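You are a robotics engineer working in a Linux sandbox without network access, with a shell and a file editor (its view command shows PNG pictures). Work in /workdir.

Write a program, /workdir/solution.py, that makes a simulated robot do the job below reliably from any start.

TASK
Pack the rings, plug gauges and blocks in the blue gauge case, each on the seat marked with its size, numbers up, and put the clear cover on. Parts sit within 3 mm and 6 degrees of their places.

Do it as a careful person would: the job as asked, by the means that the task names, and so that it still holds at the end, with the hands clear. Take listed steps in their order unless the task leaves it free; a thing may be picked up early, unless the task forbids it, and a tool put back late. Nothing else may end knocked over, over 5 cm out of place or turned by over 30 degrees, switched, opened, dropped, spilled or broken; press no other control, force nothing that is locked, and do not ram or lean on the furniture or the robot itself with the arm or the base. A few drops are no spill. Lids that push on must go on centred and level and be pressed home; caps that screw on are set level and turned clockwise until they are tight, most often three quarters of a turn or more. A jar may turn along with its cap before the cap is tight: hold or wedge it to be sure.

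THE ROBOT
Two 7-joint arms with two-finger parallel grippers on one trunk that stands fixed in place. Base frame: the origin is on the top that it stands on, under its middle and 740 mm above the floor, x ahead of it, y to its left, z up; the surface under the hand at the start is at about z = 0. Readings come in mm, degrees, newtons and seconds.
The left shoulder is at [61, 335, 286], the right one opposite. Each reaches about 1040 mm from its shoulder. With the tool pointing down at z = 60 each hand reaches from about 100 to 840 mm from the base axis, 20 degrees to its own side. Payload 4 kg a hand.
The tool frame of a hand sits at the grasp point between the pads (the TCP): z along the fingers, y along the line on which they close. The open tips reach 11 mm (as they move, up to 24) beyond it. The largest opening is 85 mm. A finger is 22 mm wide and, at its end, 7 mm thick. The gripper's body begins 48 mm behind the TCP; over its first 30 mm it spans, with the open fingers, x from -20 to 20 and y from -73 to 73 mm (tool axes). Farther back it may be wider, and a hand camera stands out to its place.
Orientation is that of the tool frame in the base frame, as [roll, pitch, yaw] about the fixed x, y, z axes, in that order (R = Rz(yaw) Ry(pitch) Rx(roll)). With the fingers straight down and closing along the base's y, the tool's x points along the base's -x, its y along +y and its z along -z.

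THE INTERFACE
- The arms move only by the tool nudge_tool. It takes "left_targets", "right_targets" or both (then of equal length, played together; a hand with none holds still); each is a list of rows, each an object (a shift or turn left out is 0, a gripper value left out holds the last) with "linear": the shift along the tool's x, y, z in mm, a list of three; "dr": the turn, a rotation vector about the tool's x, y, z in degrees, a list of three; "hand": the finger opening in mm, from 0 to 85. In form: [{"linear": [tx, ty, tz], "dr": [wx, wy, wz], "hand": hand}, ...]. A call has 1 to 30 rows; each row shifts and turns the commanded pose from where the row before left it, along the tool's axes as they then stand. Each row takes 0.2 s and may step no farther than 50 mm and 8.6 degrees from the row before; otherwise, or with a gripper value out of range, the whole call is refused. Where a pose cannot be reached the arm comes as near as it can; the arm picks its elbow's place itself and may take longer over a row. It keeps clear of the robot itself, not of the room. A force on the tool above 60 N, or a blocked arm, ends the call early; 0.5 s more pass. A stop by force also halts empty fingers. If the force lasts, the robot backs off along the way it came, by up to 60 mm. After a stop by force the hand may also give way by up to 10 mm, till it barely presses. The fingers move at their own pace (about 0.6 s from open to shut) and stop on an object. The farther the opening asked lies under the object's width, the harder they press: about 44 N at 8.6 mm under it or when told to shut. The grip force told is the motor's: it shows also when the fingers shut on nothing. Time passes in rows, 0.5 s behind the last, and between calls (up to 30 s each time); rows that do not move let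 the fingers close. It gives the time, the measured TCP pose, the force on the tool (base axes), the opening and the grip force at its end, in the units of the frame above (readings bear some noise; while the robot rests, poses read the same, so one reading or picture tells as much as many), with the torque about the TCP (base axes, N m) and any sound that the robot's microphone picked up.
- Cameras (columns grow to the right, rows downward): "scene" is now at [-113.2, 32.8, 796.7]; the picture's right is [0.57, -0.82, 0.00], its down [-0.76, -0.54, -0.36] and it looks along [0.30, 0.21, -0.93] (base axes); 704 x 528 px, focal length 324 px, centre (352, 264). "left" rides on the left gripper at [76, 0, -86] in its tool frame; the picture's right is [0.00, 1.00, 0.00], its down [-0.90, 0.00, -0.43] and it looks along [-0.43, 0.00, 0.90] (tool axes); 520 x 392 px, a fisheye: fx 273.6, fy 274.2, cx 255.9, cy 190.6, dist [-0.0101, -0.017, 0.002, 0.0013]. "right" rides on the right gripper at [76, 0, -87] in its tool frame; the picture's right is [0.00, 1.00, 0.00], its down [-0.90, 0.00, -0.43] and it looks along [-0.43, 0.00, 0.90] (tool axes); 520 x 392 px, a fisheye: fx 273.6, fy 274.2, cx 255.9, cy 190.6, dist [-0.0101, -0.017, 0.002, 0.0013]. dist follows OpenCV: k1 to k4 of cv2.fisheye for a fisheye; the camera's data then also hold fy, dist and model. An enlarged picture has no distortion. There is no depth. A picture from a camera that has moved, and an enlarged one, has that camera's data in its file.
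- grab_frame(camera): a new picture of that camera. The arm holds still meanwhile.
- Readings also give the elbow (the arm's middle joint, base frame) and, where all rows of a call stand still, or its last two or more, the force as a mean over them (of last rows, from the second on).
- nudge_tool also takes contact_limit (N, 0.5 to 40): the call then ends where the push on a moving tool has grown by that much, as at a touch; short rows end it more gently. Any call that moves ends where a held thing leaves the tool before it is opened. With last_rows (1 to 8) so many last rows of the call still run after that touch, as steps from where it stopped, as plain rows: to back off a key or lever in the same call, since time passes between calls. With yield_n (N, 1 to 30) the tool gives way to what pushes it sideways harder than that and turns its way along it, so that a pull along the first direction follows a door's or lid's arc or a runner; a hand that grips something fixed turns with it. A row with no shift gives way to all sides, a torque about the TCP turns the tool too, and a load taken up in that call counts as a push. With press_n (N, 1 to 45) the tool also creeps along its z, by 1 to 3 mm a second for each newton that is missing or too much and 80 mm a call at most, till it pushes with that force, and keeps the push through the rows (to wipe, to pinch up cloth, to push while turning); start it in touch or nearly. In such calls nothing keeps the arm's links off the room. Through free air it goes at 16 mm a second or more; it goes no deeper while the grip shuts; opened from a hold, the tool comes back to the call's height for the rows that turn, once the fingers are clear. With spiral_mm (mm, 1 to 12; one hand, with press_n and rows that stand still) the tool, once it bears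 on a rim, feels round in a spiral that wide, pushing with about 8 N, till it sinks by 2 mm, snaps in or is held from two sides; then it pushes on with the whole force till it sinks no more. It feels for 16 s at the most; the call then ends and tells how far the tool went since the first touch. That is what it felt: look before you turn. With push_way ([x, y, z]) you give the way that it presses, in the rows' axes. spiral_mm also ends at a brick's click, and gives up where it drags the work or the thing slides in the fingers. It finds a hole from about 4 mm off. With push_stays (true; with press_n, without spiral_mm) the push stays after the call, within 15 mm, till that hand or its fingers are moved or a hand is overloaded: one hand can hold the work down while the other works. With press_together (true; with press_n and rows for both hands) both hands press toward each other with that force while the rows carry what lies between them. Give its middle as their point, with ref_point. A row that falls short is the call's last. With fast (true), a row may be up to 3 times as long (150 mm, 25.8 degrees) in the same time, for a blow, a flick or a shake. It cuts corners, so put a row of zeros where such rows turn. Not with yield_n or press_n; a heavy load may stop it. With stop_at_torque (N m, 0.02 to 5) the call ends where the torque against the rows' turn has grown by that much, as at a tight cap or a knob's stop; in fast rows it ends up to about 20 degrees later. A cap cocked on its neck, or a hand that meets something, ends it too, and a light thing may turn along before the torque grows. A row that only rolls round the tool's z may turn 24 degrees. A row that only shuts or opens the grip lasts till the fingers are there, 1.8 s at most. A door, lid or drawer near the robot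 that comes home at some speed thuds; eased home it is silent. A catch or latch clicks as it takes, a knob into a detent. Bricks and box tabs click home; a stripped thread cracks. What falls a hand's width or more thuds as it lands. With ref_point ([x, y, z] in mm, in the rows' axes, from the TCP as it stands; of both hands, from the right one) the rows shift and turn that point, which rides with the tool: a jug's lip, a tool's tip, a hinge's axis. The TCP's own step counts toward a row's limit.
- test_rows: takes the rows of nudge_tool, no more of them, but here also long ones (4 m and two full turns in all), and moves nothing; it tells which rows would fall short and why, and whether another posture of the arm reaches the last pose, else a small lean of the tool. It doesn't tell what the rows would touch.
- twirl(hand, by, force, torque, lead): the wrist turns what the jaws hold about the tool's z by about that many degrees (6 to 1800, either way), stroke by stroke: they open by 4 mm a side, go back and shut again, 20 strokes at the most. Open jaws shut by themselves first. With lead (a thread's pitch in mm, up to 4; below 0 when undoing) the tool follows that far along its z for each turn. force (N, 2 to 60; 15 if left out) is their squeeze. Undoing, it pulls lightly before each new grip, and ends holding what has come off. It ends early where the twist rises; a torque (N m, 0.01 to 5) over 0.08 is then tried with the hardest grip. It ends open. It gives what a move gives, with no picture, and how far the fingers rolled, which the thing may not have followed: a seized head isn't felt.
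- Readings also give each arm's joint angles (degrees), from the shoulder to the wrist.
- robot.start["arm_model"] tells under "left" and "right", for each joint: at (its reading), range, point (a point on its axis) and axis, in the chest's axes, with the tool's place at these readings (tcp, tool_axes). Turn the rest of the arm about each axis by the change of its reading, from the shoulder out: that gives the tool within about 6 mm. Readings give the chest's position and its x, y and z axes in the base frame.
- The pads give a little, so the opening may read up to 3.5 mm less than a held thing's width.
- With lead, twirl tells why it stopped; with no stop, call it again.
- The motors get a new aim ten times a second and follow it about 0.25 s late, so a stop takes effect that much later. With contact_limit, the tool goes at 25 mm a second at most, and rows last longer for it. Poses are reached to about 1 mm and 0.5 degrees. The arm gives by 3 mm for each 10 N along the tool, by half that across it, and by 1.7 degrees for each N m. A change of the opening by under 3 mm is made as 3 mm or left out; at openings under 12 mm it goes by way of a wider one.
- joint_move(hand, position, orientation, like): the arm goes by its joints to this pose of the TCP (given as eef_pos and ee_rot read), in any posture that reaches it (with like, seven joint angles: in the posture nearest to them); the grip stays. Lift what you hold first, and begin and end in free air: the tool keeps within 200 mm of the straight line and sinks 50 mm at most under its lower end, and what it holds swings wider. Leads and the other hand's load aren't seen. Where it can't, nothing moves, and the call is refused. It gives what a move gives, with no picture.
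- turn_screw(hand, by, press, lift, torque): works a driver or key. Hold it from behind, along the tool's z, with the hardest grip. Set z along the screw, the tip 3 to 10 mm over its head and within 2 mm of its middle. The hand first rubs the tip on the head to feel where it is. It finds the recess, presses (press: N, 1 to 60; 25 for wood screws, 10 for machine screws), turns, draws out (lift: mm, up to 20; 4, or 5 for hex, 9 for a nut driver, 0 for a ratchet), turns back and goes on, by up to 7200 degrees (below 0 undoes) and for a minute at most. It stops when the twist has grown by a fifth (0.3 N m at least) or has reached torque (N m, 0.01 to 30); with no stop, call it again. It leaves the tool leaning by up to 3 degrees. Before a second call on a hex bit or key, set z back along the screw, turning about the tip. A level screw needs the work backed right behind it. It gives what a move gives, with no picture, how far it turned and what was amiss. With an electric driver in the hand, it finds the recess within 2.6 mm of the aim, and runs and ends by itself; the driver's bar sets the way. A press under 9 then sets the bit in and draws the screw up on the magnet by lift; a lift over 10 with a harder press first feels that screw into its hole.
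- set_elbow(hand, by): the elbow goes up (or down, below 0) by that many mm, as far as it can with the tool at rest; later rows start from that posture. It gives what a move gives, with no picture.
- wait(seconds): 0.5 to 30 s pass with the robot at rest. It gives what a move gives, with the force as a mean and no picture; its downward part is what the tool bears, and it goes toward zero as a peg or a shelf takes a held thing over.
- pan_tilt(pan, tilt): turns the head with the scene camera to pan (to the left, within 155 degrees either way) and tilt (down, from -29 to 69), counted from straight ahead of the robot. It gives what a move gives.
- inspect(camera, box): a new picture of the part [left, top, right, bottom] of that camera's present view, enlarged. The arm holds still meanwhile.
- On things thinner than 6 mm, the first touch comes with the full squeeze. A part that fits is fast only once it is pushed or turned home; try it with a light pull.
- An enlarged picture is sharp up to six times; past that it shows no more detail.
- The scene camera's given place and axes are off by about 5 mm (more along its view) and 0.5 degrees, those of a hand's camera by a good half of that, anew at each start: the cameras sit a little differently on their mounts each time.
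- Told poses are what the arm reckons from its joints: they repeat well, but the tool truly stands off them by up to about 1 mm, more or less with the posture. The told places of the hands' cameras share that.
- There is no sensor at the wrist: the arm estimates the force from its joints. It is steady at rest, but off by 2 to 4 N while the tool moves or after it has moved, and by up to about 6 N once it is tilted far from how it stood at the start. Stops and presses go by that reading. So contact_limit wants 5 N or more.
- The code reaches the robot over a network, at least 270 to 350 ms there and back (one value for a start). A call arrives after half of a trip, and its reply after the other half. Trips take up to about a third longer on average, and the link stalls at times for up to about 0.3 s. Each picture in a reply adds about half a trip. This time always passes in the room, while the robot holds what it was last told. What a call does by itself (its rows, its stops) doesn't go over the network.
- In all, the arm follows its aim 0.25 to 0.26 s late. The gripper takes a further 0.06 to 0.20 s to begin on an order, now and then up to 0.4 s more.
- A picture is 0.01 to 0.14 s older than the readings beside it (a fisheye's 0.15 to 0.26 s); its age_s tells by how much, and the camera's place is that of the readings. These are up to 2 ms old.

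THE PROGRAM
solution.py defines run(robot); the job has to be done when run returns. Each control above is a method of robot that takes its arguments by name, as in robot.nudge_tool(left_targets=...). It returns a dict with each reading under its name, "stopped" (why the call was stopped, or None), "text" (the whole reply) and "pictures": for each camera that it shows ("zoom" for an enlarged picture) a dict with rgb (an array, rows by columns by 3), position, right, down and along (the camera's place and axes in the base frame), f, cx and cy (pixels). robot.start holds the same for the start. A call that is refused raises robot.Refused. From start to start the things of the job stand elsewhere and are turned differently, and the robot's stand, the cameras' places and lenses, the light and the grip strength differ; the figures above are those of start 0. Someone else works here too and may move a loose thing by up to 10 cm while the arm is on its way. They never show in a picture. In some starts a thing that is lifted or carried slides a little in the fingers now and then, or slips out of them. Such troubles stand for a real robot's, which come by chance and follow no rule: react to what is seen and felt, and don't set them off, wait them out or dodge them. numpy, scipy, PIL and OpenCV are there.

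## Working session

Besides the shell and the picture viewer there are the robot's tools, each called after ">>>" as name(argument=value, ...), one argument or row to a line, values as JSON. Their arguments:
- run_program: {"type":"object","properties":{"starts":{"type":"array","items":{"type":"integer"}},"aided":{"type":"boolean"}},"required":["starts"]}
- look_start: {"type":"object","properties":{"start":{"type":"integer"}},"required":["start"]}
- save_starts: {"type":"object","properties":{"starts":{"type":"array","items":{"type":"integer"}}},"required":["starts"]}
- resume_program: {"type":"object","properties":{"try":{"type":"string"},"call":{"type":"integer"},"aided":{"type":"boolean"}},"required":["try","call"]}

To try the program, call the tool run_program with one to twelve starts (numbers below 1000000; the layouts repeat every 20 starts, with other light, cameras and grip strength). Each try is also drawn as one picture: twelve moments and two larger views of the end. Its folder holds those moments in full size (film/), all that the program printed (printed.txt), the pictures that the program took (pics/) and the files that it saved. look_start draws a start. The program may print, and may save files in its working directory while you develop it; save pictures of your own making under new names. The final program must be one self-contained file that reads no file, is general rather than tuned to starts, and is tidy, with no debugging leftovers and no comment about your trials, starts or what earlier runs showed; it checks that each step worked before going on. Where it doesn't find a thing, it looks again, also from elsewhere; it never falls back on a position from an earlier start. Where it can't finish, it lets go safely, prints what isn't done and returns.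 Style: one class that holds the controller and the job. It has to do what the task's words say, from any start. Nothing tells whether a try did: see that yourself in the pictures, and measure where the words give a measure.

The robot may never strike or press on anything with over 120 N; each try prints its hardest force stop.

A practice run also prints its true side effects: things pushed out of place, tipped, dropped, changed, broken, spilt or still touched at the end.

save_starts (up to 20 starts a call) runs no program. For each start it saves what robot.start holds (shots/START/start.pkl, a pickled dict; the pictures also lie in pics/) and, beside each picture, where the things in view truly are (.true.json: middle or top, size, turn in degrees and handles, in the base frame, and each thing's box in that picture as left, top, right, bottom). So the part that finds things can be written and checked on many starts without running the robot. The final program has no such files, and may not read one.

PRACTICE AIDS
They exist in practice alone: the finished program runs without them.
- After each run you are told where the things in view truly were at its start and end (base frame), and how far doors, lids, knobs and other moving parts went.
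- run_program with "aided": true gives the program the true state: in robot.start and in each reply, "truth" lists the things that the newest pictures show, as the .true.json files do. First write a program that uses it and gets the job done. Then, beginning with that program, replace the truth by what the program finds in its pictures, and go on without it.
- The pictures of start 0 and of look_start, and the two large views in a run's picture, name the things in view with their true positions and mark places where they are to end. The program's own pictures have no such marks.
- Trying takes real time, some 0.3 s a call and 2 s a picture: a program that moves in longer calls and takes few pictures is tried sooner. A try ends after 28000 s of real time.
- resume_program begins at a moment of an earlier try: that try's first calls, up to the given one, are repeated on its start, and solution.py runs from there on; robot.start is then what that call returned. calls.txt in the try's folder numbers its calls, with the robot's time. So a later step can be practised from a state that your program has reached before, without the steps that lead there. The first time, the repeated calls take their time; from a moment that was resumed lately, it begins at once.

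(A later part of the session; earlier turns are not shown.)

```bash
cd /workdir && head -c 28000 src/p5_job.py
```

```text
class GaugePacker:
    """Moves the arms, keeps track of the things on the table and does the job.

    A step that does not work out raises RuntimeError; the job then takes stock and tries again."""

    def __init__(self, robot):
        self.robot, self.readings = robot, robot.start
        self.arms = {hand: arm_of(robot.start, hand) for hand in HANDS}
        self.aims = {hand: self.tool(hand) for hand in HANDS}
        self.gains = dict.fromkeys(HANDS + ("scene",), np.ones(3, np.float32))
        self.lenses = {hand: view_of(robot.start["pictures"][hand], np.eye(4), 1) for hand in HANDS}
        for hand, lens in self.lenses.items():
            lens.pose = inv(self.tool(hand)) @ lens.told
        self.mounts = {}  # for each calibrated camera, how it sits off its told pose
        self.numbers = {}  # for each plug size, its marking on the case
        self.hand = None  # the hand at work, while the other is parked
        self.things, self.current, self.load, self.barred = [], None, None, []
        self.unseen = np.zeros((0, 3))

    # ------------------------------------------------------------ readings and plain moves

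    def call(self, name, **arguments):
        reply = getattr(self.robot, name)(**arguments)
        if "left_eef_pos" in reply:
            self.readings = reply
        return reply

    def tool(self, hand=None):
        hand = hand or self.hand
        pose = shift(*self.readings[hand + "_eef_pos"])
        pose[:3, :3] = Rotation.from_euler("xyz", self.readings[hand + "_ee_rot"], degrees=True).as_matrix()
        return pose

    def joints(self, hand=None):
        return np.array(self.readings[(hand or self.hand) + "_joint angles"], float)

    def opening(self):
        return self.readings[self.hand + "_grip_width"]

    def is_near(self, hand, pose):
        distance, angle = apart(self.aims[hand], pose)
        return distance < 30 and angle < 10

    def play(self, poses, opening=None, **options):
        """Steps the working hand through the poses, and tells whether it got to the last."""
        rows = rows_of(self.aims[self.hand], poses, opening)
        for first in range(0, len(rows), 30):
            reply = self.call("nudge_tool", **{self.hand + "_targets": rows[first:first + 30]}, **options)
            if reply["stopped"]:
                break
        distance, angle = apart(self.tool(), poses[-1])
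        on_aim = distance < 2 and angle < 1.2 and not reply["stopped"]
        self.aims[self.hand] = poses[-1] if on_aim else self.tool()
        if self.load and self.opening() < self.load.width - 5:
            raise RuntimeError(f"the {self.load.thing.kind} slipped out of the fingers")
        return distance < 6 and angle < 3 and not reply["stopped"]

    def glide(self, poses, opening=None, step=45):
        """Goes through free air in straight lines, pausing at sharp corners and at the end."""
        corners = [self.aims[self.hand]] + list(poses)
        steps = []
        for before, corner, after in zip(corners, corners[1:], corners[2:] + [None]):
            steps += steps_along(before, [corner], step, 8.3)
            if after is None or unit((corner - before)[:3, 3]) @ unit((after - corner)[:3, 3]) < 0.6:
                steps.append(corner)
        if self.play(steps, opening):
            return
        if self.readings["stopped"] or apart(self.tool(), poses[-1])[0] > 15 or not self.play([poses[-1]] * 2):
            raise RuntimeError(f"the {self.hand} hand did not get there ({self.readings['stopped'] or 'out of reach'})")

    def feel(self, pose, limit, step=5):
        """Goes slowly to the pose, or till the hand meets something; tells whether it got there."""
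        return self.play(steps_along(self.aims[self.hand], [pose], step, 1), contact_limit=limit)

    def set_fingers(self, opening):
        self.play([self.aims[self.hand]], opening)

    def verdict(self, hand, poses, opening):
        rows = rows_of(self.aims[hand], list(poses), opening)
        try:
            return self.call("test_rows", **{hand + "_targets": rows})["text"]
        except self.robot.Refused as refusal:
            return str(refusal)

    def can_follow(self, poses, opening):
        return "every row is in reach" in self.verdict(self.hand, poses, opening)

    def can_reach(self, hand, pose, opening):
        """Asks the robot whether some posture reaches the pose, and remembers it if none does."""
        verdict = self.verdict(hand, [pose], opening)
        if "every row is in reach" in verdict or "another posture of the arm reaches" in verdict:
            return True
        self.barred.append((hand, pose))
        return False

    # ------------------------------------------------------------ travel

    def obstacles(self, *leave_out):
        return TRUNK + shapes(t for t in self.things if not among(t, leave_out))

    def cargo(self, opening):
        """Points on the hand and on what it holds, in the tool's frame."""
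        points = [finger_points(round(opening)), WRIST_POINTS]
        if self.load:
            points.append(apply(self.load.pose, surface(solids_of(self.load.thing.kind, self.load.thing.size))))
        return np.vstack(points)

    def routes(self, goal, joints, opening):
        """Ways to the goal that clear everything, the lowest first; they swing the way the joints would."""
        start, now, cargo = self.aims[self.hand], self.joints(), self.cargo(opening)
        obstacles = self.obstacles() + [TABLE]

        def bottom(pose):
            return apply(pose, cargo)[:, 2].min()

        def gap(poses):
            return clearance(apply(np.array(poses), cargo), obstacles, 20).min()

        shares = np.linspace(0, 1, int(abs(joints - now).max() / 24) + 2)
        swing = [start, *forward(self.arms[self.hand], now + shares[:, None] * (joints - now))[0][1:-1], goal]
        needed = min(13, 0.85 * gap([start, goal]))
        distance, angle = apart(start, goal)
        if distance < 70 and angle < 20 and gap(steps_along(start, [goal], 15, 5)) > needed:
            yield [goal]
        if lean(np.array(swing)).min() < 110:
            return
        for floor in (76, 97, 120, 170, 250):
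            for bulge in (0, 130):
                heights = np.maximum(floor, bottom(start) + shares * (bottom(goal) - bottom(start)))
                route = [shift(bulge * np.sin(np.pi * share), 0, height - bottom(pose)) @ pose
                         for pose, share, height in zip(swing, shares, heights)]
                route = route[int(heights[0] < bottom(start) + 0.01):] + [goal] * int(heights[-1] > bottom(goal) + 0.01)
                if gap(steps_along(start, route, 25, 12)) > needed:
                    yield route

    def travel(self, goal, joints, opening=None, onward=()):
        """Brings the hand to the goal, in a posture from which it can go on through the onward poses."""
        widest = max(opening or 0, self.opening())
        for _, route in zip(range(2), self.routes(goal, joints, widest)):
            if self.can_follow(route + list(onward), opening):
                self.glide(route, opening)
                return True
        return self.swing_over(goal, joints, opening, onward)

    def swing_over(self, goal, joints, opening, onward):
        """Travels by the joints, well above everything."""
        cargo = self.cargo(max(opening or 0, self.opening()))
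        rise, high = (shift(z=max(0, 175 - apply(pose, cargo)[:, 2].min())) @ pose for pose in (self.aims[self.hand], goal))
        ways = steps_along(self.aims[self.hand], [rise], 20, 9) + steps_along(goal, [high], 20, 9)
        if clearance(apply(np.array(ways), cargo), self.obstacles(), 20).min() < 2 or not self.can_follow([rise], None):
            return False
        self.glide([rise])
        try:
            self.call("joint_move", hand=self.hand, position=high[:3, 3].tolist(), like=joints.tolist(),
                      orientation=Rotation.from_matrix(high[:3, :3]).as_euler("xyz", degrees=True).tolist())
        except self.robot.Refused:
            return False
        self.aims[self.hand] = self.tool()
        if not self.can_follow([goal, *onward], opening):
            return False
        self.glide([goal], opening)
        return True

    def park(self):
        """Takes the working hand out to its own side, where it looks down at that end of the table."""
        side = SIDE[self.hand]
        for x, y, z in ((400, 580, 320), (330, 620, 380)):
            goal = shift(x, side * y, z) @ pointing_down(side * 140, 0)
            if self.travel(goal, posture(self.arms[self.hand], goal[None], 0)[0][0], None if self.load else 85):
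                self.hand = None
                return
        raise RuntimeError(f"the {self.hand} arm found no way aside")

    def use(self, hand):
        if self.hand not in (None, hand):
            self.park()
        self.hand = hand

    # ------------------------------------------------------------ looking

    def look(self, camera=None, window=None):
        """A view of that camera or of the working hand's, enlarged if a window is given."""
        camera = camera or self.hand
        if window is None:
            picture = self.call("grab_frame", camera=camera)["pictures"][camera]
        else:
            picture = self.call("inspect", camera=camera, box=[int(edge) for edge in window])["pictures"]["zoom"]
        view = view_of(picture, self.mounts.get(camera, np.eye(4)), self.gains[camera])
        self.gains[camera] = view.gain
        view.accuracy = 0.016 if camera == "scene" else 0.006 if camera in self.mounts else 0.035
        view.screens = placed(np.eye(4), TRUNK, 4)
        for hand in HANDS:
            if hand == camera:
                view.fingers = placed(self.tool(hand), finger_solids(self.readings[hand + "_grip_width"]))
                view.screens += links(self.arms[hand], self.joints(hand))[:1]
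            else:
                view.screens += links(self.arms[hand], self.joints(hand))
        return view

    def close_up(self, points):
        """An enlarged view of these points by the working hand's camera."""
        lens = self.lenses[self.hand]
        pixels = project(changed(lens, pose=self.tool() @ lens.pose @ self.mounts.get(self.hand, np.eye(4))), points)
        limits = np.array(lens.rgb.shape[1::-1])
        half = np.clip(np.ptp(pixels, axis=0).max() / 2 + 12, 42, limits.min() / 2 - 1)
        middle = np.clip((pixels.min(0) + pixels.max(0)) / 2, half, limits - half)
        return self.look(window=np.r_[middle - half, middle + half])

    def all_of(self, kind, packed=None):
        return [t for t in self.things if t.kind == kind and packed in (None, t.packed)]

    def case(self):
        return self.all_of("case")[0]

    def move_case(self, pose, doubt):
        """Notes where the case stands, and with it the parts in it."""
        case, pose = self.case(), shift(*pose[:2, 3]) @ turn(z=heading(pose))
        for thing in [t for t in self.things if t.packed]:
            thing.pose = pose @ inv(case.pose) @ thing.pose
        case.pose, case.doubt = pose, doubt

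    def platforms(self):
        return [s for s in shapes(self.all_of("case") + self.all_of("stand"), 0) if not s.round]

    def forget(self, thing):
        self.things = [t for t in self.things if t is not thing]

    def take_stock(self, view):
        """Brings the list of things up to date with what the view shows."""
        packed, loose = [t for t in self.things if t.packed], [t for t in self.things if not t.packed]
        seated = [Record(kind=kind, size=size, pose=case.pose @ shift(*SEATS[kind, size]), packed=True, setbacks=0)
                  for case in self.all_of("case") for kind in PARTS for size in self.free_sizes(kind)]
        shown = []
        sure = any(case.doubt < 2 for case in self.all_of("case"))
        for new in sightings(view, FAMILIES[sure:], self.platforms(), packed, seated):
            new.doubt = min(20, view.accuracy * norm(new.pose[:3, 3] - view.pose[:3, 3]) * max(1, 64 / new.seen) ** 2)
            new = right_way_round(view, new) if new.kind == "case" else new
            shown.append(self.merge(new, [t for t in loose if t.kind == new.kind and not among(t, shown)]))
        for thing in loose:
            if thing.kind not in ("case", "stand") and not among(thing, shown):
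                blinds = shapes([t for t in packed + self.all_of("case") + self.all_of("stand") if t.kind != "cover"], 0)
                if is_gone(changed(view, screens=view.screens + blinds), thing, shown):
                    self.forget(thing)
        blinds = changed(view, screens=placed(np.eye(4), view.screens, 22))
        sharp = norm(self.unseen - view.pose[:3, 3], axis=1) / view.focal[0] < 2.2
        self.unseen = self.unseen[~(sharp & in_sight(blinds, self.unseen, grow=8, margin=25))]

    def merge(self, new, twins):
        """Enters a sighting, as one of the twins if it is near enough; gives the entry."""
        old = min(twins, key=lambda t: norm(middle_of(t) - middle_of(new)), default=None)
        moved = old is None or norm(middle_of(old) - middle_of(new)) > old.doubt + new.doubt + 10
        if old is None or (moved and new.kind in PARTS):
            self.things.append(new)
            return new
        if new.kind == "case" and new.doubt < old.doubt:
            self.move_case(new.pose, new.doubt)
        elif new.kind != "case" and (new.doubt < 1.5 * old.doubt or new.packed or (moved and new.kind == "cover")):
            if new.kind != "plug" or new.packed or grip_width("plug", old.size) != grip_width("plug", new.size):
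                old.size = new.size
            old.pose, old.doubt, old.packed = new.pose, new.doubt, new.packed
        return old

    def survey(self):
        """Looks over the whole table with the head camera, with both arms out of the way."""
        for hand in HANDS if not self.things else filter(None, [self.hand]):
            self.hand = hand
            self.park()
        x, y = np.meshgrid(np.arange(WORK_AREA[0] + 40, WORK_AREA[1], 40), np.arange(40 - WORK_AREA[2], WORK_AREA[2], 40))
        cells = np.c_[x.ravel(), y.ravel(), np.full(x.size, 15.0)]
        self.unseen = cells[clearance(cells, TRUNK) > 10]
        self.call("pan_tilt", pan=0, tilt=69)
        whole = self.look("scene")
        for y in (0, 330, -330):
            corners = project(whole, rectangle(400, 330, 0) + [270, y, 0])
            limits = whole.rgb.shape[1::-1]
            self.take_stock(self.look("scene", np.r_[corners.min(0).clip(0, limits), corners.max(0).clip(0, limits)]))
        for hand in HANDS:
            if not self.all_of("cover"):
                self.take_stock(self.look(hand))

    def vantage(self, point, distance, hands=HANDS, shun=()):
        """Brings a hand's camera to look at the point, not turned like the shunned poses; tells whether it did."""
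        tools = np.array([shift(*point) @ pointing_down(yaw, tilt) @ shift(z=-distance)
                          for tilt in (0, 20, -20, 40, -40, 55) for yaw in range(0, 360, 20)])
        base = ((180 - lean(tools)) / 30) ** 2 + hand_cost(tools[:, None], 85, self.obstacles(), [TABLE])
        for pose in shun:
            base += 8 * np.exp(-(norm(rotation_vector(inv(pose) @ tools), axis=1) / 55) ** 2)
        screens = placed(np.eye(4), TRUNK, 10)
        base += [np.inf if hidden(point_of(tool, 76, 0, -86), point[None], screens)[0] else 0 for tool in tools]
        options = []
        for hand in hands:
            costs, joints = self.reach_cost(hand, tools[:, None], self.obstacles())
            options += zip(base + costs + self.effort(hand, joints), [hand] * len(tools), tools, joints)
        for cost, hand, tool, joints in sorted(options, key=lambda option: option[0])[:5]:
            if np.isfinite(cost):
                self.use(hand)
                if self.travel(tool, joints, 85):
                    return True
                self.barred.append((hand, tool))
        return False

    def search(self, found, near):
        """Looks at the places that no picture has shown yet, nearest first, till found() is true."""
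        for _ in range(12):
            if found() or not len(self.unseen):
                break
            spot = self.unseen[norm(self.unseen[:, :2] - near, axis=1).argmin()]
            self.unseen = self.unseen[norm(self.unseen - spot, axis=1) > 45]
            if self.vantage(spot, 230):
                self.take_stock(self.look())
        return found()

    def calibrate(self):
        """Finds how the working hand's camera sits, from three views of the case."""
        views, cases, tools = [], [], []
        while len(views) < 3:
            if len(tools) > 5 or not self.vantage(point_of(self.case().pose, z=INSERT_TOP), 190, [self.hand], tools):
                raise RuntimeError(f"the {self.hand} camera got no good views of the case")
            tools.append(self.tool())
            view = self.look()
            case = fit([self.view_for(self.case(), view)], self.case(), [20, 20, 8, 1, 1, 4], 25)
            if (case.marks[0][:, 6] > 1).sum() >= 8:
                views.append(view)
                cases.append(case)
                self.learn_numbers(case.pose)
        self.mounts[self.hand], pose = camera_mount(views, cases)
        self.move_case(pose, 0.5)
        for view in views:
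            self.take_stock(changed(view, pose=view.told @ self.mounts[self.hand], accuracy=0.006))

    def view_for(self, thing, view):
        """The view, knowing which parts hide this thing or blend with it."""
        others = [t for t in self.things if t.kind in PARTS and t is not thing]
        if self.load and self.load.thing.kind in PARTS and self.load.thing is not thing:
            others.append(changed(self.load.thing, pose=self.tool() @ self.load.pose, doubt=2))
        posts = shapes([thing], 0)[2:] if thing.kind == "case" else []
        return changed(view, screens=view.screens + shapes(others, 0.5) + posts,
                       lookalikes=shapes([t for t in others if t.kind == thing.kind], 0.5))

    def learn_numbers(self, case_pose):
        """Keeps the markings of the plugs' seats, to compare the plugs' own numbers with."""
        labels = {size: case_pose @ shift(x, y, LABEL_TOP) for (kind, size), (x, y, _) in LABELS.items()
                  if kind == "plug" and size not in self.numbers}
        if labels:
            borders = {size: apply(pose, rectangle(15, 7.5, 0)) for size, pose in labels.items()}
            view = self.view_for(self.case(), self.close_up(np.vstack(list(borders.values()))))
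            for size, pose in labels.items():
                text = glyphs(view, pose, 15, 7.5) if in_sight(view, borders[size], grow=2).all() else None
                if text is not None:
                    self.numbers[size] = text

    def read_number(self, plug):
        """The size that is printed on the plug, or None if it cannot be told."""
        view = self.close_up(apply(plug.pose, outline_of(plug)))
        sharp = max((settle(view, changed(plug, size=size), 4) for size in (None, 20)), key=lambda t: t.score)
        radius = grip_width("plug", sharp.size) / 2 - 0.8
        text = glyphs(view, sharp.pose @ shift(z=HEIGHT["plug"]), radius, radius, radius)
        if text is None or len(self.numbers) < 4:
            return None
        likeness = {size: max((text * model).sum(), (text[::-1, ::-1] * model).sum()) for size, model in self.numbers.items()}
        second, best = sorted(likeness, key=likeness.get)[-2:]
        return best if likeness[best] > 0.7 and likeness[best] - likeness[second] > 0.03 else None

    # ------------------------------------------------------------ planning

    def free_sizes(self, kind):
        return [size for part, size in SEATS if part == kind and all(t.size != size for t in self.all_of(kind, True))]

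    def seat_of(self, thing):
        if thing.kind == "cover":
            return self.case().pose @ shift(z=BASE_TOP)
        sizes = self.free_sizes(thing.kind)
        return self.case().pose @ shift(*SEATS[thing.kind, thing.size if thing.size in sizes else sizes[0]])

    def free_spot(self, thing):
        """A clear place on the table that both arms reach with ease."""
        x, y = np.meshgrid(np.arange(220, 580, 20), np.arange(-260, 261, 20))
        spots = np.c_[x.ravel(), y.ravel(), np.full(x.size, 10.0)]
        room = clearance(spots, self.obstacles(thing), 190 if thing.kind == "cover" else 90)
        return shift(*spots[(room - 0.08 * norm(spots[:, :2] - [390, 0], axis=1)).argmax(), :2])

    def effort(self, hand, joints):
        """A small cost for the time that it takes to get that arm into these postures."""
        return abs(joints - self.joints(hand)).max(1) / 250 + 1.5 * (self.hand not in (None, hand)) + (hand not in self.mounts)

    def reach_cost(self, hand, ways, obstacles):
        costs, joints = arm_cost(self.arms[hand], ways, obstacles)
        for other, pose in self.barred:
            if other == hand:
                alike = norm(rotation_vector(inv(pose) @ ways[:, 0]), axis=1) < 12
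                costs[alike & (norm(ways[:, 0, :3, 3] - pose[:3, 3], axis=1) < 20)] = np.inf
        return costs, joints

    def surroundings(self, thing, pose):
        """What the hand has to avoid while the thing rests at that pose, and what the thing rests on."""
        under = [t for t in self.all_of("case") + self.all_of("stand")
                 if pose[2, 3] > 13 and clearance(pose[None, :3, 3], shapes([t], 0))[0] < 12]
        posts = [s for s in shapes(under, 0) if s.round and norm((s.pose - pose)[:2, 3]) > 5 and thing.kind != "cover"]
        return self.obstacles(thing, *under) + posts, [TABLE] + [s for s in shapes(under, 0) if not s.round]

    def pick_options(self, thing, grip):
        """For each hand: the cost of each way to take the thing with this grip, with the joints and the opening."""
        obstacles, ground = self.surroundings(thing, thing.pose)
        tools = grip.poses @ grip.pose
        ways = tools[:, None] @ np.array([shift(z=-d) for d in (0, 20, CLOSE_BY, 90, STAND_OFF)])
        openings = grip.width + np.array([18, 9])
        costs = np.array([hand_cost(ways, opening, obstacles, ground) for opening in openings]) + [[0], [0.7]]
        lifts = shift(z=10) @ ways[:, :4] @ inv(grip.pose)
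        gaps = clearance(apply(lifts, surface(solids_of(thing.kind, thing.size))), obstacles, 15).min((1, 2))
        resting = clearance(apply(thing.pose, surface(solids_of(thing.kind, thing.size))), obstacles, 15).min()
        common = costs.min(0) + np.where(gaps < min(4, resting - 1), np.inf, 0)
        options = {}
        for hand in HANDS:
            reach, joints = self.reach_cost(hand, ways, obstacles)
            there = np.array([self.is_near(hand, pose) for pose in ways[:, -1]])
            options[hand] = common + reach + np.where(there, 0, 0.8 + self.effort(hand, joints)), joints, openings[costs.argmin(0)]
        return options

    def place_options(self, thing, goal, grip_pose, width, hands):
        """The thing's poses at the goal and, for each hand, the cost of each with its joints at the hover."""
        obstacles, ground = self.surroundings(thing, goal)
        poses = likenesses(thing.kind, goal)
        ways = np.array([shift(z=height) for height in (0, 20, 45, HOVER)]) @ (poses @ grip_pose)[:, None]
        common = hand_cost(ways, width + 10, obstacles, ground)
        options = {hand: self.reach_cost(hand, ways, obstacles) for hand in hands}
        return poses, {hand: (common + reach, joints) for hand, (reach, joints) in options.items()}

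    def best_plan(self, thing, goal, limit):
        best = None
        own = placed(np.eye(4), solids_of(thing.kind, thing.size))
        for grip in grips(thing):
            if grip.cost > (best.cost if best else limit):
                break
            if clearance(apply(grip.pose, self.cargo(grip.width + 9)), own, 10).min() < 2:
                continue
            poses, places = self.place_options(thing, goal, grip.pose, grip.width, HANDS)
            if not any(np.isfinite(costs).any() for costs, _ in places.values()):
                continue
            for hand, (costs, joints, openings) in self.pick_options(thing, grip).items():
                twist = abs(joints[:, None, 6] - places[hand][1][None, :, 6]) / 400
                totals = grip.cost + costs[:, None] + places[hand][0] + twist
                pick, place = np.unravel_index(totals.argmin(), totals.shape)
                if totals.min() < (best.cost if best else np.inf):
                    best = Record(cost=totals.min(), hand=hand, grip=grip, pose=grip.poses[pick], joints=joints[pick],
                                  opening=openings[pick], goal=poses[place])
        return best

    def plan(self, thing):
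        """How to get the thing to its seat, or else to a place from where that can be done; None if there is no way."""
        for direct in (True, False):
            for _ in range(8):
                goal = self.seat_of(thing) if direct else self.free_spot(thing)
                plan = self.best_plan(thing, goal, 4 if direct else np.inf)
                if plan is None:
                    break
                plan.direct = direct
                if self.hand not in (None, plan.hand) or all(
                        self.can_reach(plan.hand, pose @ plan.grip.pose, plan.opening) for pose in (plan.pose, plan.goal)):
                    return plan
        return None

    # ------------------------------------------------------------ taking

    def follow(self, thing, view):
        """The thing as the view shows it, even if it has been moved."""
        before = list(self.things)
        self.take_stock(view)
        if among(thing, self.things):
            return thing
        fresh = [t for t in self.all_of(thing.kind, False) if not among(t, before)]
        if not fresh:
            raise RuntimeError(f"the {thing.kind} is no longer where it was")
        return min(fresh, key=lambda t: norm(middle_of(t) - middle_of(thing)))

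    def line_up(self, thing):
        """Brings a hand to stand off from the thing, checks what and where it is, and gives the plan for it."""
        checked, viewpoints = False, []
        for _ in range(10):
            plan = self.plan(thing)
            if plan is None:
                if len(viewpoints) > 2 or not self.vantage(middle_of(thing), 170, shun=viewpoints):
                    raise RuntimeError(f"no arm can take the {thing.kind} where it is")
                if self.hand in self.mounts:
                    viewpoints.append(self.tool())
                    thing = self.follow(thing, self.look())
                else:
                    self.calibrate()
                continue
            if self.hand != plan.hand or plan.hand not in self.mounts:
                self.use(plan.hand)
                if plan.hand not in self.mounts:
                    self.calibrate()
                checked = False
                continue
            tool = plan.pose @ plan.grip.pose
            stand_off = tool @ shift(z=-STAND_OFF)
            if checked and self.is_near(self.hand, stand_off):
                return thing, plan
            if not self.travel(stand_off, plan.joints, plan.opening, [tool]):
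                self.barred.append((self.hand, tool))
                continue
            thing = self.follow(thing, self.look())
            if thing.kind == "plug":
                thing.size = self.read_number(thing)
            sizes = self.free_sizes(thing.kind)
            thing.size = sizes[0] if len(sizes) == 1 else thing.size
            checked = thing.kind == "cover" or thing.size in sizes
            if not checked:
                self.barred.append((self.hand, tool))
        raise RuntimeError(f"could not line up on the {thing.kind}")

    def take(self, thing):
        """Grips and lifts the thing; tells whether it can go straight to its seat."""
```

```bash
cd /workdir && tail -c +27900 src/p5_job.py
```

```text
self, thing):
        """Grips and lifts the thing; tells whether it can go straight to its seat."""
        thing, plan = self.line_up(thing)
        thing.pose = plan.pose
        tool = plan.pose @ plan.grip.pose
        self.glide([tool @ shift(z=-STAND_OFF), tool @ shift(z=-CLOSE_BY)], plan.opening)
        seen = settle(self.view_for(thing, self.look()), thing, 6)
        if seen.score < 0.5 or apart(seen.pose, thing.pose)[0] > 5:
            raise RuntimeError(f"the {thing.kind} has moved")
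        thing.pose = seen.pose
        tool = seen.pose @ plan.grip.pose
        self.glide([tool @ shift(z=8 - CLOSE_BY)])
        if not self.feel(tool, 9):
            raise RuntimeError(f"the fingers met something on their way round the {thing.kind}")
        self.set_fingers(0)
        if not -4.5 < self.opening() - plan.grip.width < 2:
            raise RuntimeError(f"the fingers did not close on the {thing.kind}")
        self.forget(thing)
        self.load = Record(thing=thing, hand=self.hand, width=plan.grip.width, pose=inv(self.tool()) @ thing.pose)
        self.load.pose[1, 3] = 0
        lifted = shift(z=10) @ self.aims[self.hand]
        self.glide([lifted, lifted @ shift(z=-60)], step=25)
        return plan.direct

    # ------------------------------------------------------------ setting down

    def carry(self, goal):
        """Brings the load to hover over the goal; gives its pose there, or None if the arm cannot do it."""
        for _ in range(5):
            grip = inv(self.load.pose)
            poses, options = self.place_options(self.load.thing, goal, grip, self.load.width, [self.hand])
            costs, joints = options[self.hand]
            best = (costs + self.effort(self.hand, joints)).argmin()
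            if not np.isfinite(costs[best]):
                break
            tool = poses[best] @ grip
            if self.travel(shift(z=HOVER) @ tool, joints[best], onward=[tool]):
                return poses[best]
            self.barred.append((self.hand, tool))
        return None

    def check_load(self, view):
        """Finds how the load sits in the fingers now: they give sideways, and it may have slid or swung."""
        tool, view = self.tool(), self.view_for(self.load.thing, view)
        thing, axes = changed(self.load.thing, pose=tool @ self.load.pose), turn(z=heading(tool))
        swing = 1.0 if thing.kind == "cover" else LOCKED
        seen = fit([view], thing, [0.4, 1.5, 0.7, swing, swing, swing], 3, axes)
        for spread in ([0.4, 1.5, 8, swing, swing, swing], [2, 1.5, 4, swing, 6, swing]):
            if seen.score < 0.7:
                other = fit([view], thing, spread, 12, axes)
                seen = other if other.score > max(0.6, seen.score + 0.15) else seen
        if seen.score > 0.4:
            self.load.pose = inv(tool) @ seen.pose
        return seen

    def locate_case(self, view):
        """The case's pose as the view shows it."""
        case = self.case()
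        spread = 1 + case.doubt
        seen = fit([self.view_for(case, view)], case, [spread, spread, 0.5, LOCKED, LOCKED, spread / 4], 2 * spread)
        if seen.score < 0.6 and seen.seen > 20:
            case.doubt = 20
            raise RuntimeError("the case has been moved")
        self.move_case(seen.pose, 0.5)
        return seen.pose

    def aim_at(self, seat):
        """From a new picture: the tool's pose when the load sits at that seat, given in the case's frame."""
        view = self.look()
        self.check_load(view)
        return self.locate_case(view) @ seat @ inv(self.load.pose)

    def insert(self, seat):
        """Lowers the load into the seat that it hovers over, and gives its pose there."""
        kind, seat = self.load.thing.kind, inv(self.case().pose) @ seat
        depth, home = ENGAGEMENT[kind], shift(z=-4 if kind == "cover" else -1.5)
        hover = self.aims[self.hand]
        for attempt in range(5):
            if attempt:
                self.glide([shift(z=(hover - self.aims[self.hand])[2, 3]) @ self.aims[self.hand]], step=25)
            tool = self.aim_at(seat)
            self.glide([shift(z=depth + 30) @ tool], step=25)
            self.glide([shift(z=depth + 5) @ tool], step=13)
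            tool = self.aim_at(seat)
            lag = self.aims[self.hand] @ inv(self.tool())
            probe = turn(z=90 * attempt) @ shift(x=0.9 * bool(attempt)) @ turn(z=-90 * attempt)
            self.play(steps_along(self.aims[self.hand], [probe @ lag @ shift(z=depth + 3) @ tool], 13, 4))
            for force in (10, 20):
                self.feel(shift(z=(home @ tool - self.tool())[2, 3]) @ self.aims[self.hand], force, 3)
                sunk = depth - (self.tool() - tool)[2, 3]
                if sunk > depth - 2:
                    return self.case().pose @ seat
                if sunk < 0.5:
                    break
        raise RuntimeError(f"the {kind} does not go into its seat")

    def let_go(self, pose):
        """Opens the fingers round the load, which rests at that pose, and draws the hand up."""
        thing, width, self.load = self.load.thing, self.load.width, None
        thing.pose, thing.doubt = pose, 1.5
        self.set_fingers(width + 10)
        self.glide([shift(z=HOVER) @ self.aims[self.hand]], step=25)
        self.things.append(thing)
        return thing

    def set_aside(self):
        """Stands the load on a clear place of the table."""
        spot = self.carry(self.free_spot(self.load.thing))
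        if spot is None:
            raise RuntimeError(f"found no place to set the {self.load.thing.kind} down")
        self.check_load(self.look())
        tool = spot @ inv(self.load.pose)
        self.glide([shift(z=15) @ tool], step=25)
        self.feel(shift(z=-2) @ tool, 8, 3)
        self.let_go(spot)

    def pack(self, thing):
        """Takes the thing to its seat, or at least nearer to it."""
        seat = self.carry(self.seat_of(self.load.thing)) if self.take(thing) else None
        if seat is None:
            return self.set_aside()
        thing = self.let_go(self.insert(seat))
        thing.packed = self.shows_seated(self.look(), thing)
        if not thing.packed:
            raise RuntimeError(f"the {thing.kind} does not sit in its seat")

    def shows_seated(self, view, thing):
        seen = fit([self.view_for(thing, view)], thing, [3, 3, 0.5, LOCKED, LOCKED, 2], 5)
        return seen.score > 0.5 and apart(seen.pose, thing.pose)[0] < 2.8

    def check_seats(self):
        """Looks into the case from up to three sides, till it has seen each part in its seat; tells whether it has."""
        unsure, viewpoints = [t for t in self.things if t.packed], []
        while unsure and len(viewpoints) < 3:
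            if not self.vantage(point_of(self.case().pose, z=INSERT_TOP), 170, self.mounts, viewpoints):
                raise RuntimeError("no hand can look into the case")
            viewpoints.append(self.tool())
            view = self.look()
            self.locate_case(view)
            unsure = [t for t in unsure if not self.shows_seated(view, t)]
        for thing in unsure:
            self.forget(thing)
        if unsure:
            self.take_stock(view)
        return not unsure

    # ------------------------------------------------------------ the job

    def missing(self):
        wanted = {"case": 1, "cover": 1, "stand": 1, "block": 2, "plug": 4, "ring": 3}
        return [kind for kind, count in wanted.items() if len(self.all_of(kind)) < count]

    def next_thing(self):
        """The loose thing to deal with next: the cover once every seat is filled."""
        kinds = [kind for kind in PARTS if self.free_sizes(kind)] or ["cover"]
        if not self.things:
            self.survey()
            self.search(lambda: not self.missing(), (300, 0))
        elif not all(self.all_of(kind, False) for kind in kinds + ["case"]):
            self.survey()
            self.search(lambda: all(self.all_of(kind, False) for kind in kinds + ["case"]), (300, 0))
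        if not self.all_of("case"):
            return None
        shoulder = (60, 330 * SIDE.get(self.hand, 0))
        return min((t for kind in kinds for t in self.all_of(kind, False)), default=None,
                   key=lambda t: (t.setbacks // 2, kinds.index(t.kind), norm(t.pose[:2, 3] - shoulder)))

    def recover(self):
        """After a setback: frees the hand, backs it off and looks again."""
        if self.hand is None:
            return
        if not self.load or self.opening() < self.load.width - 5:
            self.load = None
            self.set_fingers(np.clip(self.opening() + 8, 30, 85))
        height = self.tool()[2, 3]
        if height < 170:
            way = shift(z=190 - height) @ self.aims[self.hand] if self.load else self.aims[self.hand] @ shift(z=height - 190)
            self.glide([way], step=25)
        if not self.load:
            self.take_stock(self.look())
        if self.case().doubt >= 20:
            self.survey()

    def step(self):
        """Deals with one thing; tells whether there may be more to do."""
        if self.load:
            self.use(self.load.hand)
            self.set_aside()
        self.current = self.next_thing()
        if self.current and (self.current.kind != "cover" or self.check_seats()):
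            self.pack(self.current)
        return self.current and not self.all_of("cover", True)

    def run(self):
        troubled = False
        for _ in range(40):
            try:
                if troubled:
                    self.recover()
                troubled = False
                if not self.step():
                    break
            except (RuntimeError, self.robot.Refused) as setback:
                print(f"Trying again: {setback}.")
                troubled = True
                if self.current:
                    self.current.setbacks += 1
        if self.hand:
            self.park()
        left = [f"{kind} {size}" for kind in PARTS for size in self.free_sizes(kind)]
        left += [] if self.all_of("cover", True) else ["the cover"]
        print("Not done: " + ", ".join(left) if left else "All gauges are packed and the cover is on.")


def run(robot):
    GaugePacker(robot).run()
```

```bash
cd /workdir && sed -n 325,382p src/p1_model.py | head -60; cat dev/tail.py; cat dev/exp_drop.py; cat dev/build.sh dev/lib.py dev/t_odd.py dev/t_plan.py
```

```text
    tool[:3, :3] = Rotation.from_matrix(np.transpose(model["tool_axes"])).as_matrix()
    return Record(at=np.array(model["at"]), range=np.array(model["range"]), points=chest + model["point"],
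                  axes=unit(np.array(model["axis"])), tool=tool)


def forward(arm, joints):
    """For rows of joint angles: the tool's poses, and the joints' points and axes."""
    angles = np.radians(joints - arm.at)
    chain = np.tile(np.eye(4), (len(joints), 1, 1))
    points, axes = np.empty((len(joints), 7, 3)), np.empty((len(joints), 7, 3))
    for j, (point, axis) in enumerate(zip(arm.points, arm.axes)):
        points[:, j], axes[:, j] = chain[:, :3, :3] @ point + chain[:, :3, 3], chain[:, :3, :3] @ axis
        cross = np.cross(np.eye(3), axis)
        step = np.tile(np.eye(4), (len(joints), 1, 1))
        sine, cosine = np.sin(angles[:, j, None, None]), np.cos(angles[:, j, None, None])
        step[:, :3, :3] += sine * cross + (1 - cosine) * (cross @ cross)
        step[:, :3, 3] = point - step[:, :3, :3] @ point
        chain = chain @ step
    return chain @ arm.tool, points, axes


def inverse(arm, tools, joints, rounds):
    """Joint angles near the given ones that reach the tool poses, and whether they do."""
    for _ in range(rounds):
        now, points, axes = forward(arm, joints)
        twist = np.radians(rotation_vector(tools[:, :3, :3] @ now[:, :3, :3].transpose(0, 2, 1)))
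        error = np.c_[(tools[:, :3, 3] - now[:, :3, 3]) / 300, twist]
        rates = np.concatenate([np.cross(axes, now[:, None, :3, 3] - points) / 300, axes], 2)
        step = rates @ np.linalg.solve(rates.transpose(0, 2, 1) @ rates + 2e-3 * np.eye(6), error[..., None])
        step = np.degrees(step[..., 0])
        joints = joints + step / np.maximum(1, abs(step).max(1, keepdims=True) / 25)
    return joints, norm(error, axis=1) < 0.01


def posture(arm, tools, swivel):
    """Elbow-up joint angles for the tool poses, with the elbow swung aside by about swivel."""
    wrist = apply(tools, [[0, 0, -310]])[:, 0] - arm.points[0]
    joints = np.tile([0.0, 25, swivel, 95, 0, 60, 0], (len(tools), 1))
    joints[:, 0] = arm.axes[0, 2] * np.degrees(np.arctan2(wrist[:, 1], wrist[:, 0])) + swivel
    now, _, axes = forward(arm, joints)
    joints[:, 6] = (rotation_vector(tools[:, :3, :3] @ now[:, :3, :3].transpose(0, 2, 1)) * axes[:, 6]).sum(1)
    joints, reached = inverse(arm, tools, joints, 12)
    return (joints + 180) % 360 - 180, reached


def strain(arm, joints):
    """A cost for joints near their ends, a stretched elbow or a straight wrist; infinite past them."""
    room = np.minimum(joints - arm.range[:, 0], arm.range[:, 1] - joints)
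    room[:, 3] = np.minimum(3 * (arm.range[3, 1] - joints[:, 3]), joints[:, 3] - 12)
    room[:, 5] = np.minimum(2 * room[:, 5], joints[:, 5])
    return np.where(room.min(1) < 7, np.inf, (np.maximum(0, 1 - room / 35) ** 2).sum(1) * 3)


def links(arm, joints):
    """Rods that stand for an arm from its shoulder to its hand."""
    (tool,), (points,), (axes,) = forward(arm, np.array([joints], float))
    return [rod(points[1] - 75 * axes[1], points[1] + 75 * axes[1], 52), rod(points[1], points[3], 75),
            rod(points[3], points[5], 55), rod(points[5], point_of(tool, z=-50), 45)]


# ======================= development logging =======================
import pickle, time, traceback


def brief(pose):
    return f"{np.round(pose[:3, 3], 1).tolist()} r{np.round(rotation_vector(pose), 1).tolist()}"


class Dev(GaugePacker):
    def __init__(self, robot):
        super().__init__(robot)
        self.log, self.truth, self.file = [], [], open("dev.txt", "w")
        JOB[:] = [self]
        self.keep("start", {}, robot.start)

    def say(self, *a):
        print(f"[{len(self.log) - 1} {self.readings['clock']:.0f}s]", *a, file=self.file, flush=True)

    def keep(self, name, args, reply):
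        slim = dict(reply)
        slim["pictures"] = {k: {a: b for a, b in p.items() if a != "rgb"} for k, p in (reply.get("pictures") or {}).items()}
        self.log.append((name, args, slim))

    def call(self, name, **a):
        try:
            r = super().call(name, **a)
        except self.robot.Refused as e:
            self.log.append((name, a, str(e)))
            self.say("REFUSED", name, e)
            raise
        self.keep(name, a, r)
        if r.get("truth"):
            self.truth = r["truth"]
            if self.load and name == "nudge_tool":
                self.watch()
        if r.get("stopped"):
            self.say("  stopped:", r["stopped"][8:70], np.round(self.tool()[:3, 3], 1))
        if name == "test_rows" and "every row" not in r["text"]:
            self.say("  test:", r["text"][:230].replace("\n", " "))
        if name == "joint_move":
            self.say("  joint_move", np.round(a["like"]), np.round(self.joints()))
        if "sound" in r.get("text", "").lower() or "thud" in r.get("text", ""):
            self.say("  SOUND", [l for l in r["text"].split("\n") if "ound" in l or "thud" in l])
        return r

    def watch(self):
        t = self.nearest(self.load.thing, self.tool() @ self.load.pose)
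        if t:
            now = np.r_[apply(inv(self.tool()), [t["centre"]])[0], t["tilt"]]
            old = getattr(self.load, "true", now)
            if norm(now[:3] - old[:3]) > 2.2 or abs(now[3] - old[3]) > 2:
                self.say("  TRUE SLIDE", np.round(now - old, 1), "w", self.opening(), t["centre"], t["tilt"], t["yaw"], "tool", np.round(self.tool()[:3, 3]))
                old = now
            self.load.true = old

    def nearest(self, thing, pose):
        name = {"ring": "setting ring", "plug": "plug gauge", "block": "length block", "cover": "dust cover", "case": "gauge case"}[thing.kind]
        mid = point_of(pose, z={"case": 24}.get(thing.kind) or HEIGHT[thing.kind] / 2)
        return min((t for t in self.truth if t["name"] == name), key=lambda t: norm(t["centre"] - mid), default=None)

    def true_of(self, thing, pose):
        name = {"ring": "setting ring", "plug": "plug gauge", "block": "length block", "cover": "dust cover", "case": "gauge case"}[thing.kind]
        mid = point_of(pose, z={"case": 24}.get(thing.kind) or HEIGHT[thing.kind] / 2)
        c = [t for t in self.truth if t["name"] == name]
        if not c:
            return ""
        t = min(c, key=lambda t: norm(t["centre"] - mid))
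        return f"TRUE-EST {np.round(t['centre'] - mid, 1).tolist()} tilt {t['tilt']} (est {lean(pose):.1f})" + (
            f" dyaw {(t['yaw'] - heading(pose) + 90) % 180 - 90:.1f}" if thing.kind in ("block", "cover", "case") else "")

    def list(self):
        return " ".join(f"{t.kind[:2]}{t.size or ''}{'*' * int(t.packed)}({t.pose[0, 3]:.0f},{t.pose[1, 3]:.0f}{',%.0f' % t.pose[2, 3] if abs(t.pose[2, 3]) > 1 and not t.packed else ''}{' lying' * int(lean(t.pose) > 30)})" for t in self.things if not t.packed)

    def survey(self):
        super().survey(); self.say("survey", self.list())

    def search(self, found, near):
        n = len(self.log); r = super().search(found, near)
        if len(self.log) > n: self.say("search", r, self.list())
        return r

    def calibrate(self):
        super().calibrate(); self.say("calibrated", self.hand, brief(self.mounts[self.hand]), "case", brief(self.case().pose), list(self.numbers))

    def line_up(self, thing):
        self.say("==", thing.kind, thing.size, np.round(thing.pose[:3, 3]))
        thing, p = super().line_up(thing)
        self.say(f"lined up {thing.kind} {thing.size} {p.hand} tilt {180 - lean(p.grip.pose):.0f} cost {p.cost:.1f} direct {p.direct}", np.round(thing.pose[:3, 3], 1), self.true_of(thing, thing.pose), np.round(self.joints()))
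        return thing, p

    def read_number(self, plug):
        r = super().read_number(plug); self.say("  read", r); return r

    def plan(self, thing):
        r = super().plan(thing)
        if r is None: self.say("  NO PLAN", thing.kind, thing.doubt)
        return r

    def check_load(self, view):
        old = self.load.pose.copy()
        r = super().check_load(view)
        now = inv(self.tool()) @ r.pose
        self.say(f"  held s{r.score:.2f} n{r.seen} w{self.opening():.1f} d", np.round((now - old)[:3, 3], 1), np.round(rotation_vector(now @ inv(old)), 1), self.true_of(r, r.pose))
        return r

    def insert(self, seat):
        r = super().insert(seat)
        self.say("  inserted; foot-seat", np.round((self.tool() @ self.load.pose)[:3, 3] - r[:3, 3], 1), "seat shift", np.round(r[:3, 3] - seat[:3, 3], 1), "F", self.readings[self.hand + "_wrist_force"])
        return r

    def pack(self, thing):
        try:
            super().pack(thing)
            t = self.things[-1]
            self.say("  done", t.packed, self.true_of(t, t.pose))
        except RuntimeError as e:
            self.say("SETBACK", e); raise

    def recover(self):
        super().recover(); self.say("recovered", self.list())
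        self.count = getattr(self, "count", 0) + 1
        if self.count >= 12: raise ValueError("too many setbacks")


plain_fit = fit


def fit(views, thing, *a, **k):
    import sys
    r = plain_fit(views, thing, *a, **k)
    f = sys._getframe(1)
    who = f.f_code.co_name if f.f_code.co_name != "settle" else f.f_back.f_code.co_name
    if who in ("locate_case", "shows_seated", "take") and JOB:
        JOB[0].say(f"  fit {who} {r.kind} s{r.score:.2f} n{r.seen} labels {(r.marks[0][:, 6] > 1).sum() // 2} moved", brief(inv(thing.pose) @ r.pose))
    return r


JOB = []


def run(robot):
    job, t0 = Dev(robot), time.time()
    try:
        job.run()
    except Exception:
        job.say(traceback.format_exc()); print(traceback.format_exc()[-150:])
    job.say(f"end; real {time.time() - t0:.0f}s cpu {time.process_time():.0f}s")
    pickle.dump(job.log, open("log.pkl", "wb"))


# ======================= experiment: drop parts in transit and photograph them =======================
class Drop(Dev):
    def __init__(self, robot):
        super().__init__(robot)
        self.rng = np.random.default_rng(int(abs(robot.start["left_eef_pos"][0]) * 10))
        self.given_up, self.armed, self.samples = [], False, []

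    def free_sizes(self, kind):
        return [s for s in super().free_sizes(kind) if (kind, s) not in self.given_up]

    def carry(self, goal):
        self.armed = self.rng.random() < 0.85
        return super().carry(goal)

    def play(self, poses, opening=None, **options):
        if not (self.armed and self.load and len(poses) > 3):
            return super().play(poses, opening, **options)
        self.armed = False
        rows = rows_of(self.aims[self.hand], poses, None)[:30]
        k = int(self.rng.choice([self.rng.integers(0, len(rows) - 1), max(0, len(rows) - self.rng.integers(3, 6))]))
        for row in rows[k:]:
            row["hand"] = float(self.load.width + 8)
        self.call("nudge_tool", **{self.hand + "_targets": rows[:k + 3]})
        self.aims[self.hand] = self.tool()
        thing, self.load = self.load.thing, None
        self.call("wait", seconds=2)
        self.glide([shift(z=60) @ self.aims[self.hand]])
        self.photograph(thing)
        raise RuntimeError("dropped on purpose")

    def photograph(self, thing):
        name = {"ring": "setting ring", "plug": "plug gauge", "block": "length block", "cover": "dust cover"}[thing.kind]
        known = [middle_of(t) for t in self.things if t.kind == thing.kind] + [s["true"]["centre"] for s in self.samples if s["true"]["name"] == name]
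        pool = []
        for cam in (self.hand, "scene"):
            self.look(cam)
            pool += [t for t in self.truth if t["name"] == name]
        pool = [t for t in pool if all(norm((np.array(t["centre"]) - k)[:2]) > 22 for k in known)]
        self.given_up.append((thing.kind, thing.size))
        self.done = thing.kind == "cover"
        if not pool:
            return self.say("DROP", thing.kind, thing.size, "not seen")
        t = pool[0]
        self.say("DROP", thing.kind, thing.size, "tool", np.round(self.tool()[:3, 3]), t["centre"], "tilt", t["tilt"], "yaw", t["yaw"])
        sample = dict(true=t, kind=thing.kind, size=thing.size, views=[], things=pickle.loads(pickle.dumps(self.things)))
        self.samples.append(sample)
        if t["tilt"] > 3 or t["centre"][2] > HEIGHT[thing.kind] / 2 + 3:
            poses = []
            for distance in (170, 130, 130):
                if self.vantage(np.array(t["centre"], float), distance, [self.hand], poses):
                    poses.append(self.tool())
                    for view in (self.look(), self.close_up(np.array(t["centre"]) + rectangle(32, 32, 0))):
                        view.rgb = np.clip(view.rgb, 0, 255).astype(np.uint8)
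                        sample["views"].append(view)
        if thing.kind != "cover":
            self.things.append(Record(kind="block", size=40, pose=shift(*t["centre"]) @ shift(z=-5), doubt=14, packed=True, setbacks=0, junk=True))

    def all_of(self, kind, packed=None):
        return [t for t in super().all_of(kind, packed) if not hasattr(t, "junk")]

    def take_stock(self, view):
        super().take_stock(view)
        self.things = [t for t in self.things if t.packed or t.kind not in PARTS
                       or all(norm((middle_of(t) - s["true"]["centre"])[:2]) > 32 for s in self.samples)]

    def check_seats(self):
        return True

    def recover(self):
        self.count = 0
        if getattr(self, "done", False) or self.readings["clock"] > 900: raise ValueError("finished")
        super().recover()


def run(robot):
    job = Drop(robot)
    import io, contextlib
    try:
        with contextlib.redirect_stdout(io.StringIO()):
            job.run()
    except Exception:
        job.say(traceback.format_exc())
    pickle.dump(job.log, open("log.pkl", "wb"))
    pickle.dump(job.samples, open("samples.pkl", "wb"))
#!/bin/bash
cd /workdir
if [ "$1" = final ]; then cat src/p[1-5]_*.py > solution.py; else cat src/p[1-5]_*.py dev/tail.py > solution.py; fi
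python3 -m py_compile solution.py && wc -l solution.py
import glob,json,pickle,time,sys
src=''.join(open(f).read() for f in sorted(glob.glob('/workdir/src/p[1-5]_*.py')))
exec(compile(src,'lib','exec'))
KIND={'setting ring':'ring','plug gauge':'plug','length block':'block','dust cover':'cover','gauge case':'case','plug gauge stand':'stand'}
def truth_things(lst):
    out=[]
    for t in lst:
        k=KIND.get(t['name'])
        if not k: continue
        size={'ring':lambda:{45:20,50:25,56:30}.get(round(t['size'][0])),'block':lambda:round(max(t['size'])),'plug':lambda:20 if t['size'][0]>19 else None}.get(k,lambda:None)()
        out.append(Record(kind=k,size=size,pose=shift(t['centre'][0],t['centre'][1],t['foot_top_z'][0])@turn(z=t['yaw']),packed=False,doubt=2,setbacks=0))
    return out
def layout(n):
    seen=[]
    for c in ('scene','left','right'):
        for t in json.load(open(f'/workdir/shots/{n}/pics/000_{c}.true.json'))['things']:
            if not any(s['name']==t['name'] and s['centre']==t['centre'] for s in seen): seen.append(t)
    return truth_things(seen)
def tool_of(r,h):
    p=shift(*r[h+'_eef_pos']); p[:3,:3]=Rotation.from_euler('xyz',r[h+'_ee_rot'],degrees=True).as_matrix(); return p
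def pic(f): return list(pickle.load(open(f,'rb'))['pictures'].values())[0]
def draw(view,things,img=None):
    img=np.ascontiguousarray(np.clip(view.rgb,0,255).astype(np.uint8)) if img is None else img
    for t in things:
        px=project(view,apply(t.pose,outline_of(t)))
        cv2.polylines(img,[cv2.convexHull(np.int32(np.clip(px,-2000,2000)*16))],True,(255,0,255),1,cv2.LINE_AA,4)
        if t.kind=='cover': cv2.polylines(img,[np.int32(np.clip(project(view,apply(t.pose,np.vstack([a+np.linspace(0,1,12)[:,None]*(b-a) for a,b in zip(rectangle(112.9,92.9,4.5),np.roll(rectangle(112.9,92.9,4.5),-1,0))]))),-2000,2000)*16)],True,(255,0,255),1,cv2.LINE_AA,4)
        cv2.putText(img,f'{t.kind[0]}{t.size or ""} {getattr(t,"score",0):.2f}',tuple(int(v) for v in np.clip(px.max(0),0,900)),0,0.4,(255,255,0),1)
    return img
def compare(found,truth):
    out=[]
    for f in found:
        c=[t for t in truth if t.kind==f.kind]
        t=min(c,key=lambda t:norm(t.pose[:2,3]-f.pose[:2,3])) if c else None
        d=f.pose[:3,3]-t.pose[:3,3] if t else np.full(3,999)
        a=(heading(f.pose)-heading(t.pose)+90)%180-90 if t and f.kind not in('plug','ring') else 0
        bad=norm(d)>20 or (f.kind!='plug' and f.size!=t.size) or abs(a)>5 or lean(f.pose)>5
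        out.append((bad,f'{f.kind}{f.size or ""} s{f.score:.2f} o{getattr(f,"overlap",0):.2f} n{f.seen} d{np.round(d[:2],1)} z{f.pose[2,3]:.0f} a{a:.1f}'+(f' BAD at {np.round(f.pose[:3,3])} lean {lean(f.pose):.0f}' if bad else ''),t))
    return out
import sys; from samples import *; from lib import *; from replay import sheet
rng=np.random.default_rng(0); imgs=[]
for s in samples(sys.argv[1]):
    if not s['views'] or s['kind'] not in sys.argv[2].split(','): continue
    kind=s['kind']; t0=time.time()
    things=[t for t in s['things'] if not hasattr(t,'junk')]
    for v in s['views']: v.rgb=v.rgb.astype(np.float32)
    flat=[x for x in shapes([t for t in things if t.kind in('case','stand')],0) if not x.round]
    views=[changed(v,screens=v.screens+placed(np.eye(4),flat,-1.5)+shapes([t for t in things if t.kind in PARTS],0.5)) for v in s['views'][::2]]
    true=np.array(s['true']['centre']); near=np.r_[true[:2]+rng.normal(0,8,2),25 if kind!='cover' else 100]
    m=triangulate(s['views'][::2],kind,things,near)
    sizes={'plug':(None,20),'ring':(20,25,30),'block':(40,55),'cover':(None,)}[kind]
    t=however_it_lies(views,kind,sizes,m,[TABLE]+shapes(things,0))
    ink=''
    if kind in('ring','block'):
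        ink=' | '.join(f'{lean(p):.0f}: '+' '.join(f'{inkiness(v,changed(t,pose=p)):.2f}' for v in s['views']) for p in turnovers(t) if lean(p)<125)
    e=point_of(t.pose,z=HEIGHT[kind]/2)-true
    print(s['id'],kind,s['size'],t.size,f"tilt {s['true']['tilt']} est {lean(t.pose):.0f} s{t.score:.2f} n{t.seen} err",np.round(e,1),f'tri {norm(m-middle_of(t)):.0f} {time.time()-t0:.0f}s',ink)
from lib import *
class Fake:
    Refused=ValueError
    def __init__(s,n): s.start=pickle.load(open(f'/workdir/shots/{n}/start.pkl','rb'))
    def test_rows(s,**k): return {'text':'every row is in reach'}
for n in map(int,sys.argv[1:] or range(20)):
    g=GaugePacker(Fake(n)); g.things=layout(n); g.mounts={h:np.eye(4) for h in HANDS}
    sizes=[12,14,17]
    for t in g.things:
        if t.kind=='plug' and t.size is None: t.size=sizes.pop()
    out=[]; t0=time.time()
    for _ in range(14):
        kinds=[k for k in PARTS if g.all_of(k,False)] or ['cover']
        c=[t for k in kinds for t in g.all_of(k,False)]
        if not c: break
        sh=(60,330*SIDE.get(g.hand,0))
        t=min(c,key=lambda t:(t.setbacks//2,kinds.index(t.kind),norm(t.pose[:2,3]-sh)))
        try: p=g.plan(t)
        except RuntimeError as e: out.append(f'FAIL:{t.kind}{t.pose[:2,3]}'); t.setbacks+=2; continue
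        g.hand=p.hand
        out.append(f"{t.kind[0]}{p.hand[0].upper()}{180-lean(p.grip.pose):.0f}:{p.cost:.1f}"+('' if p.direct else '(via)'))
        t.pose=p.goal; t.packed=p.direct
    print(n,' '.join(out),f'{time.time()-t0:.1f}s')
```

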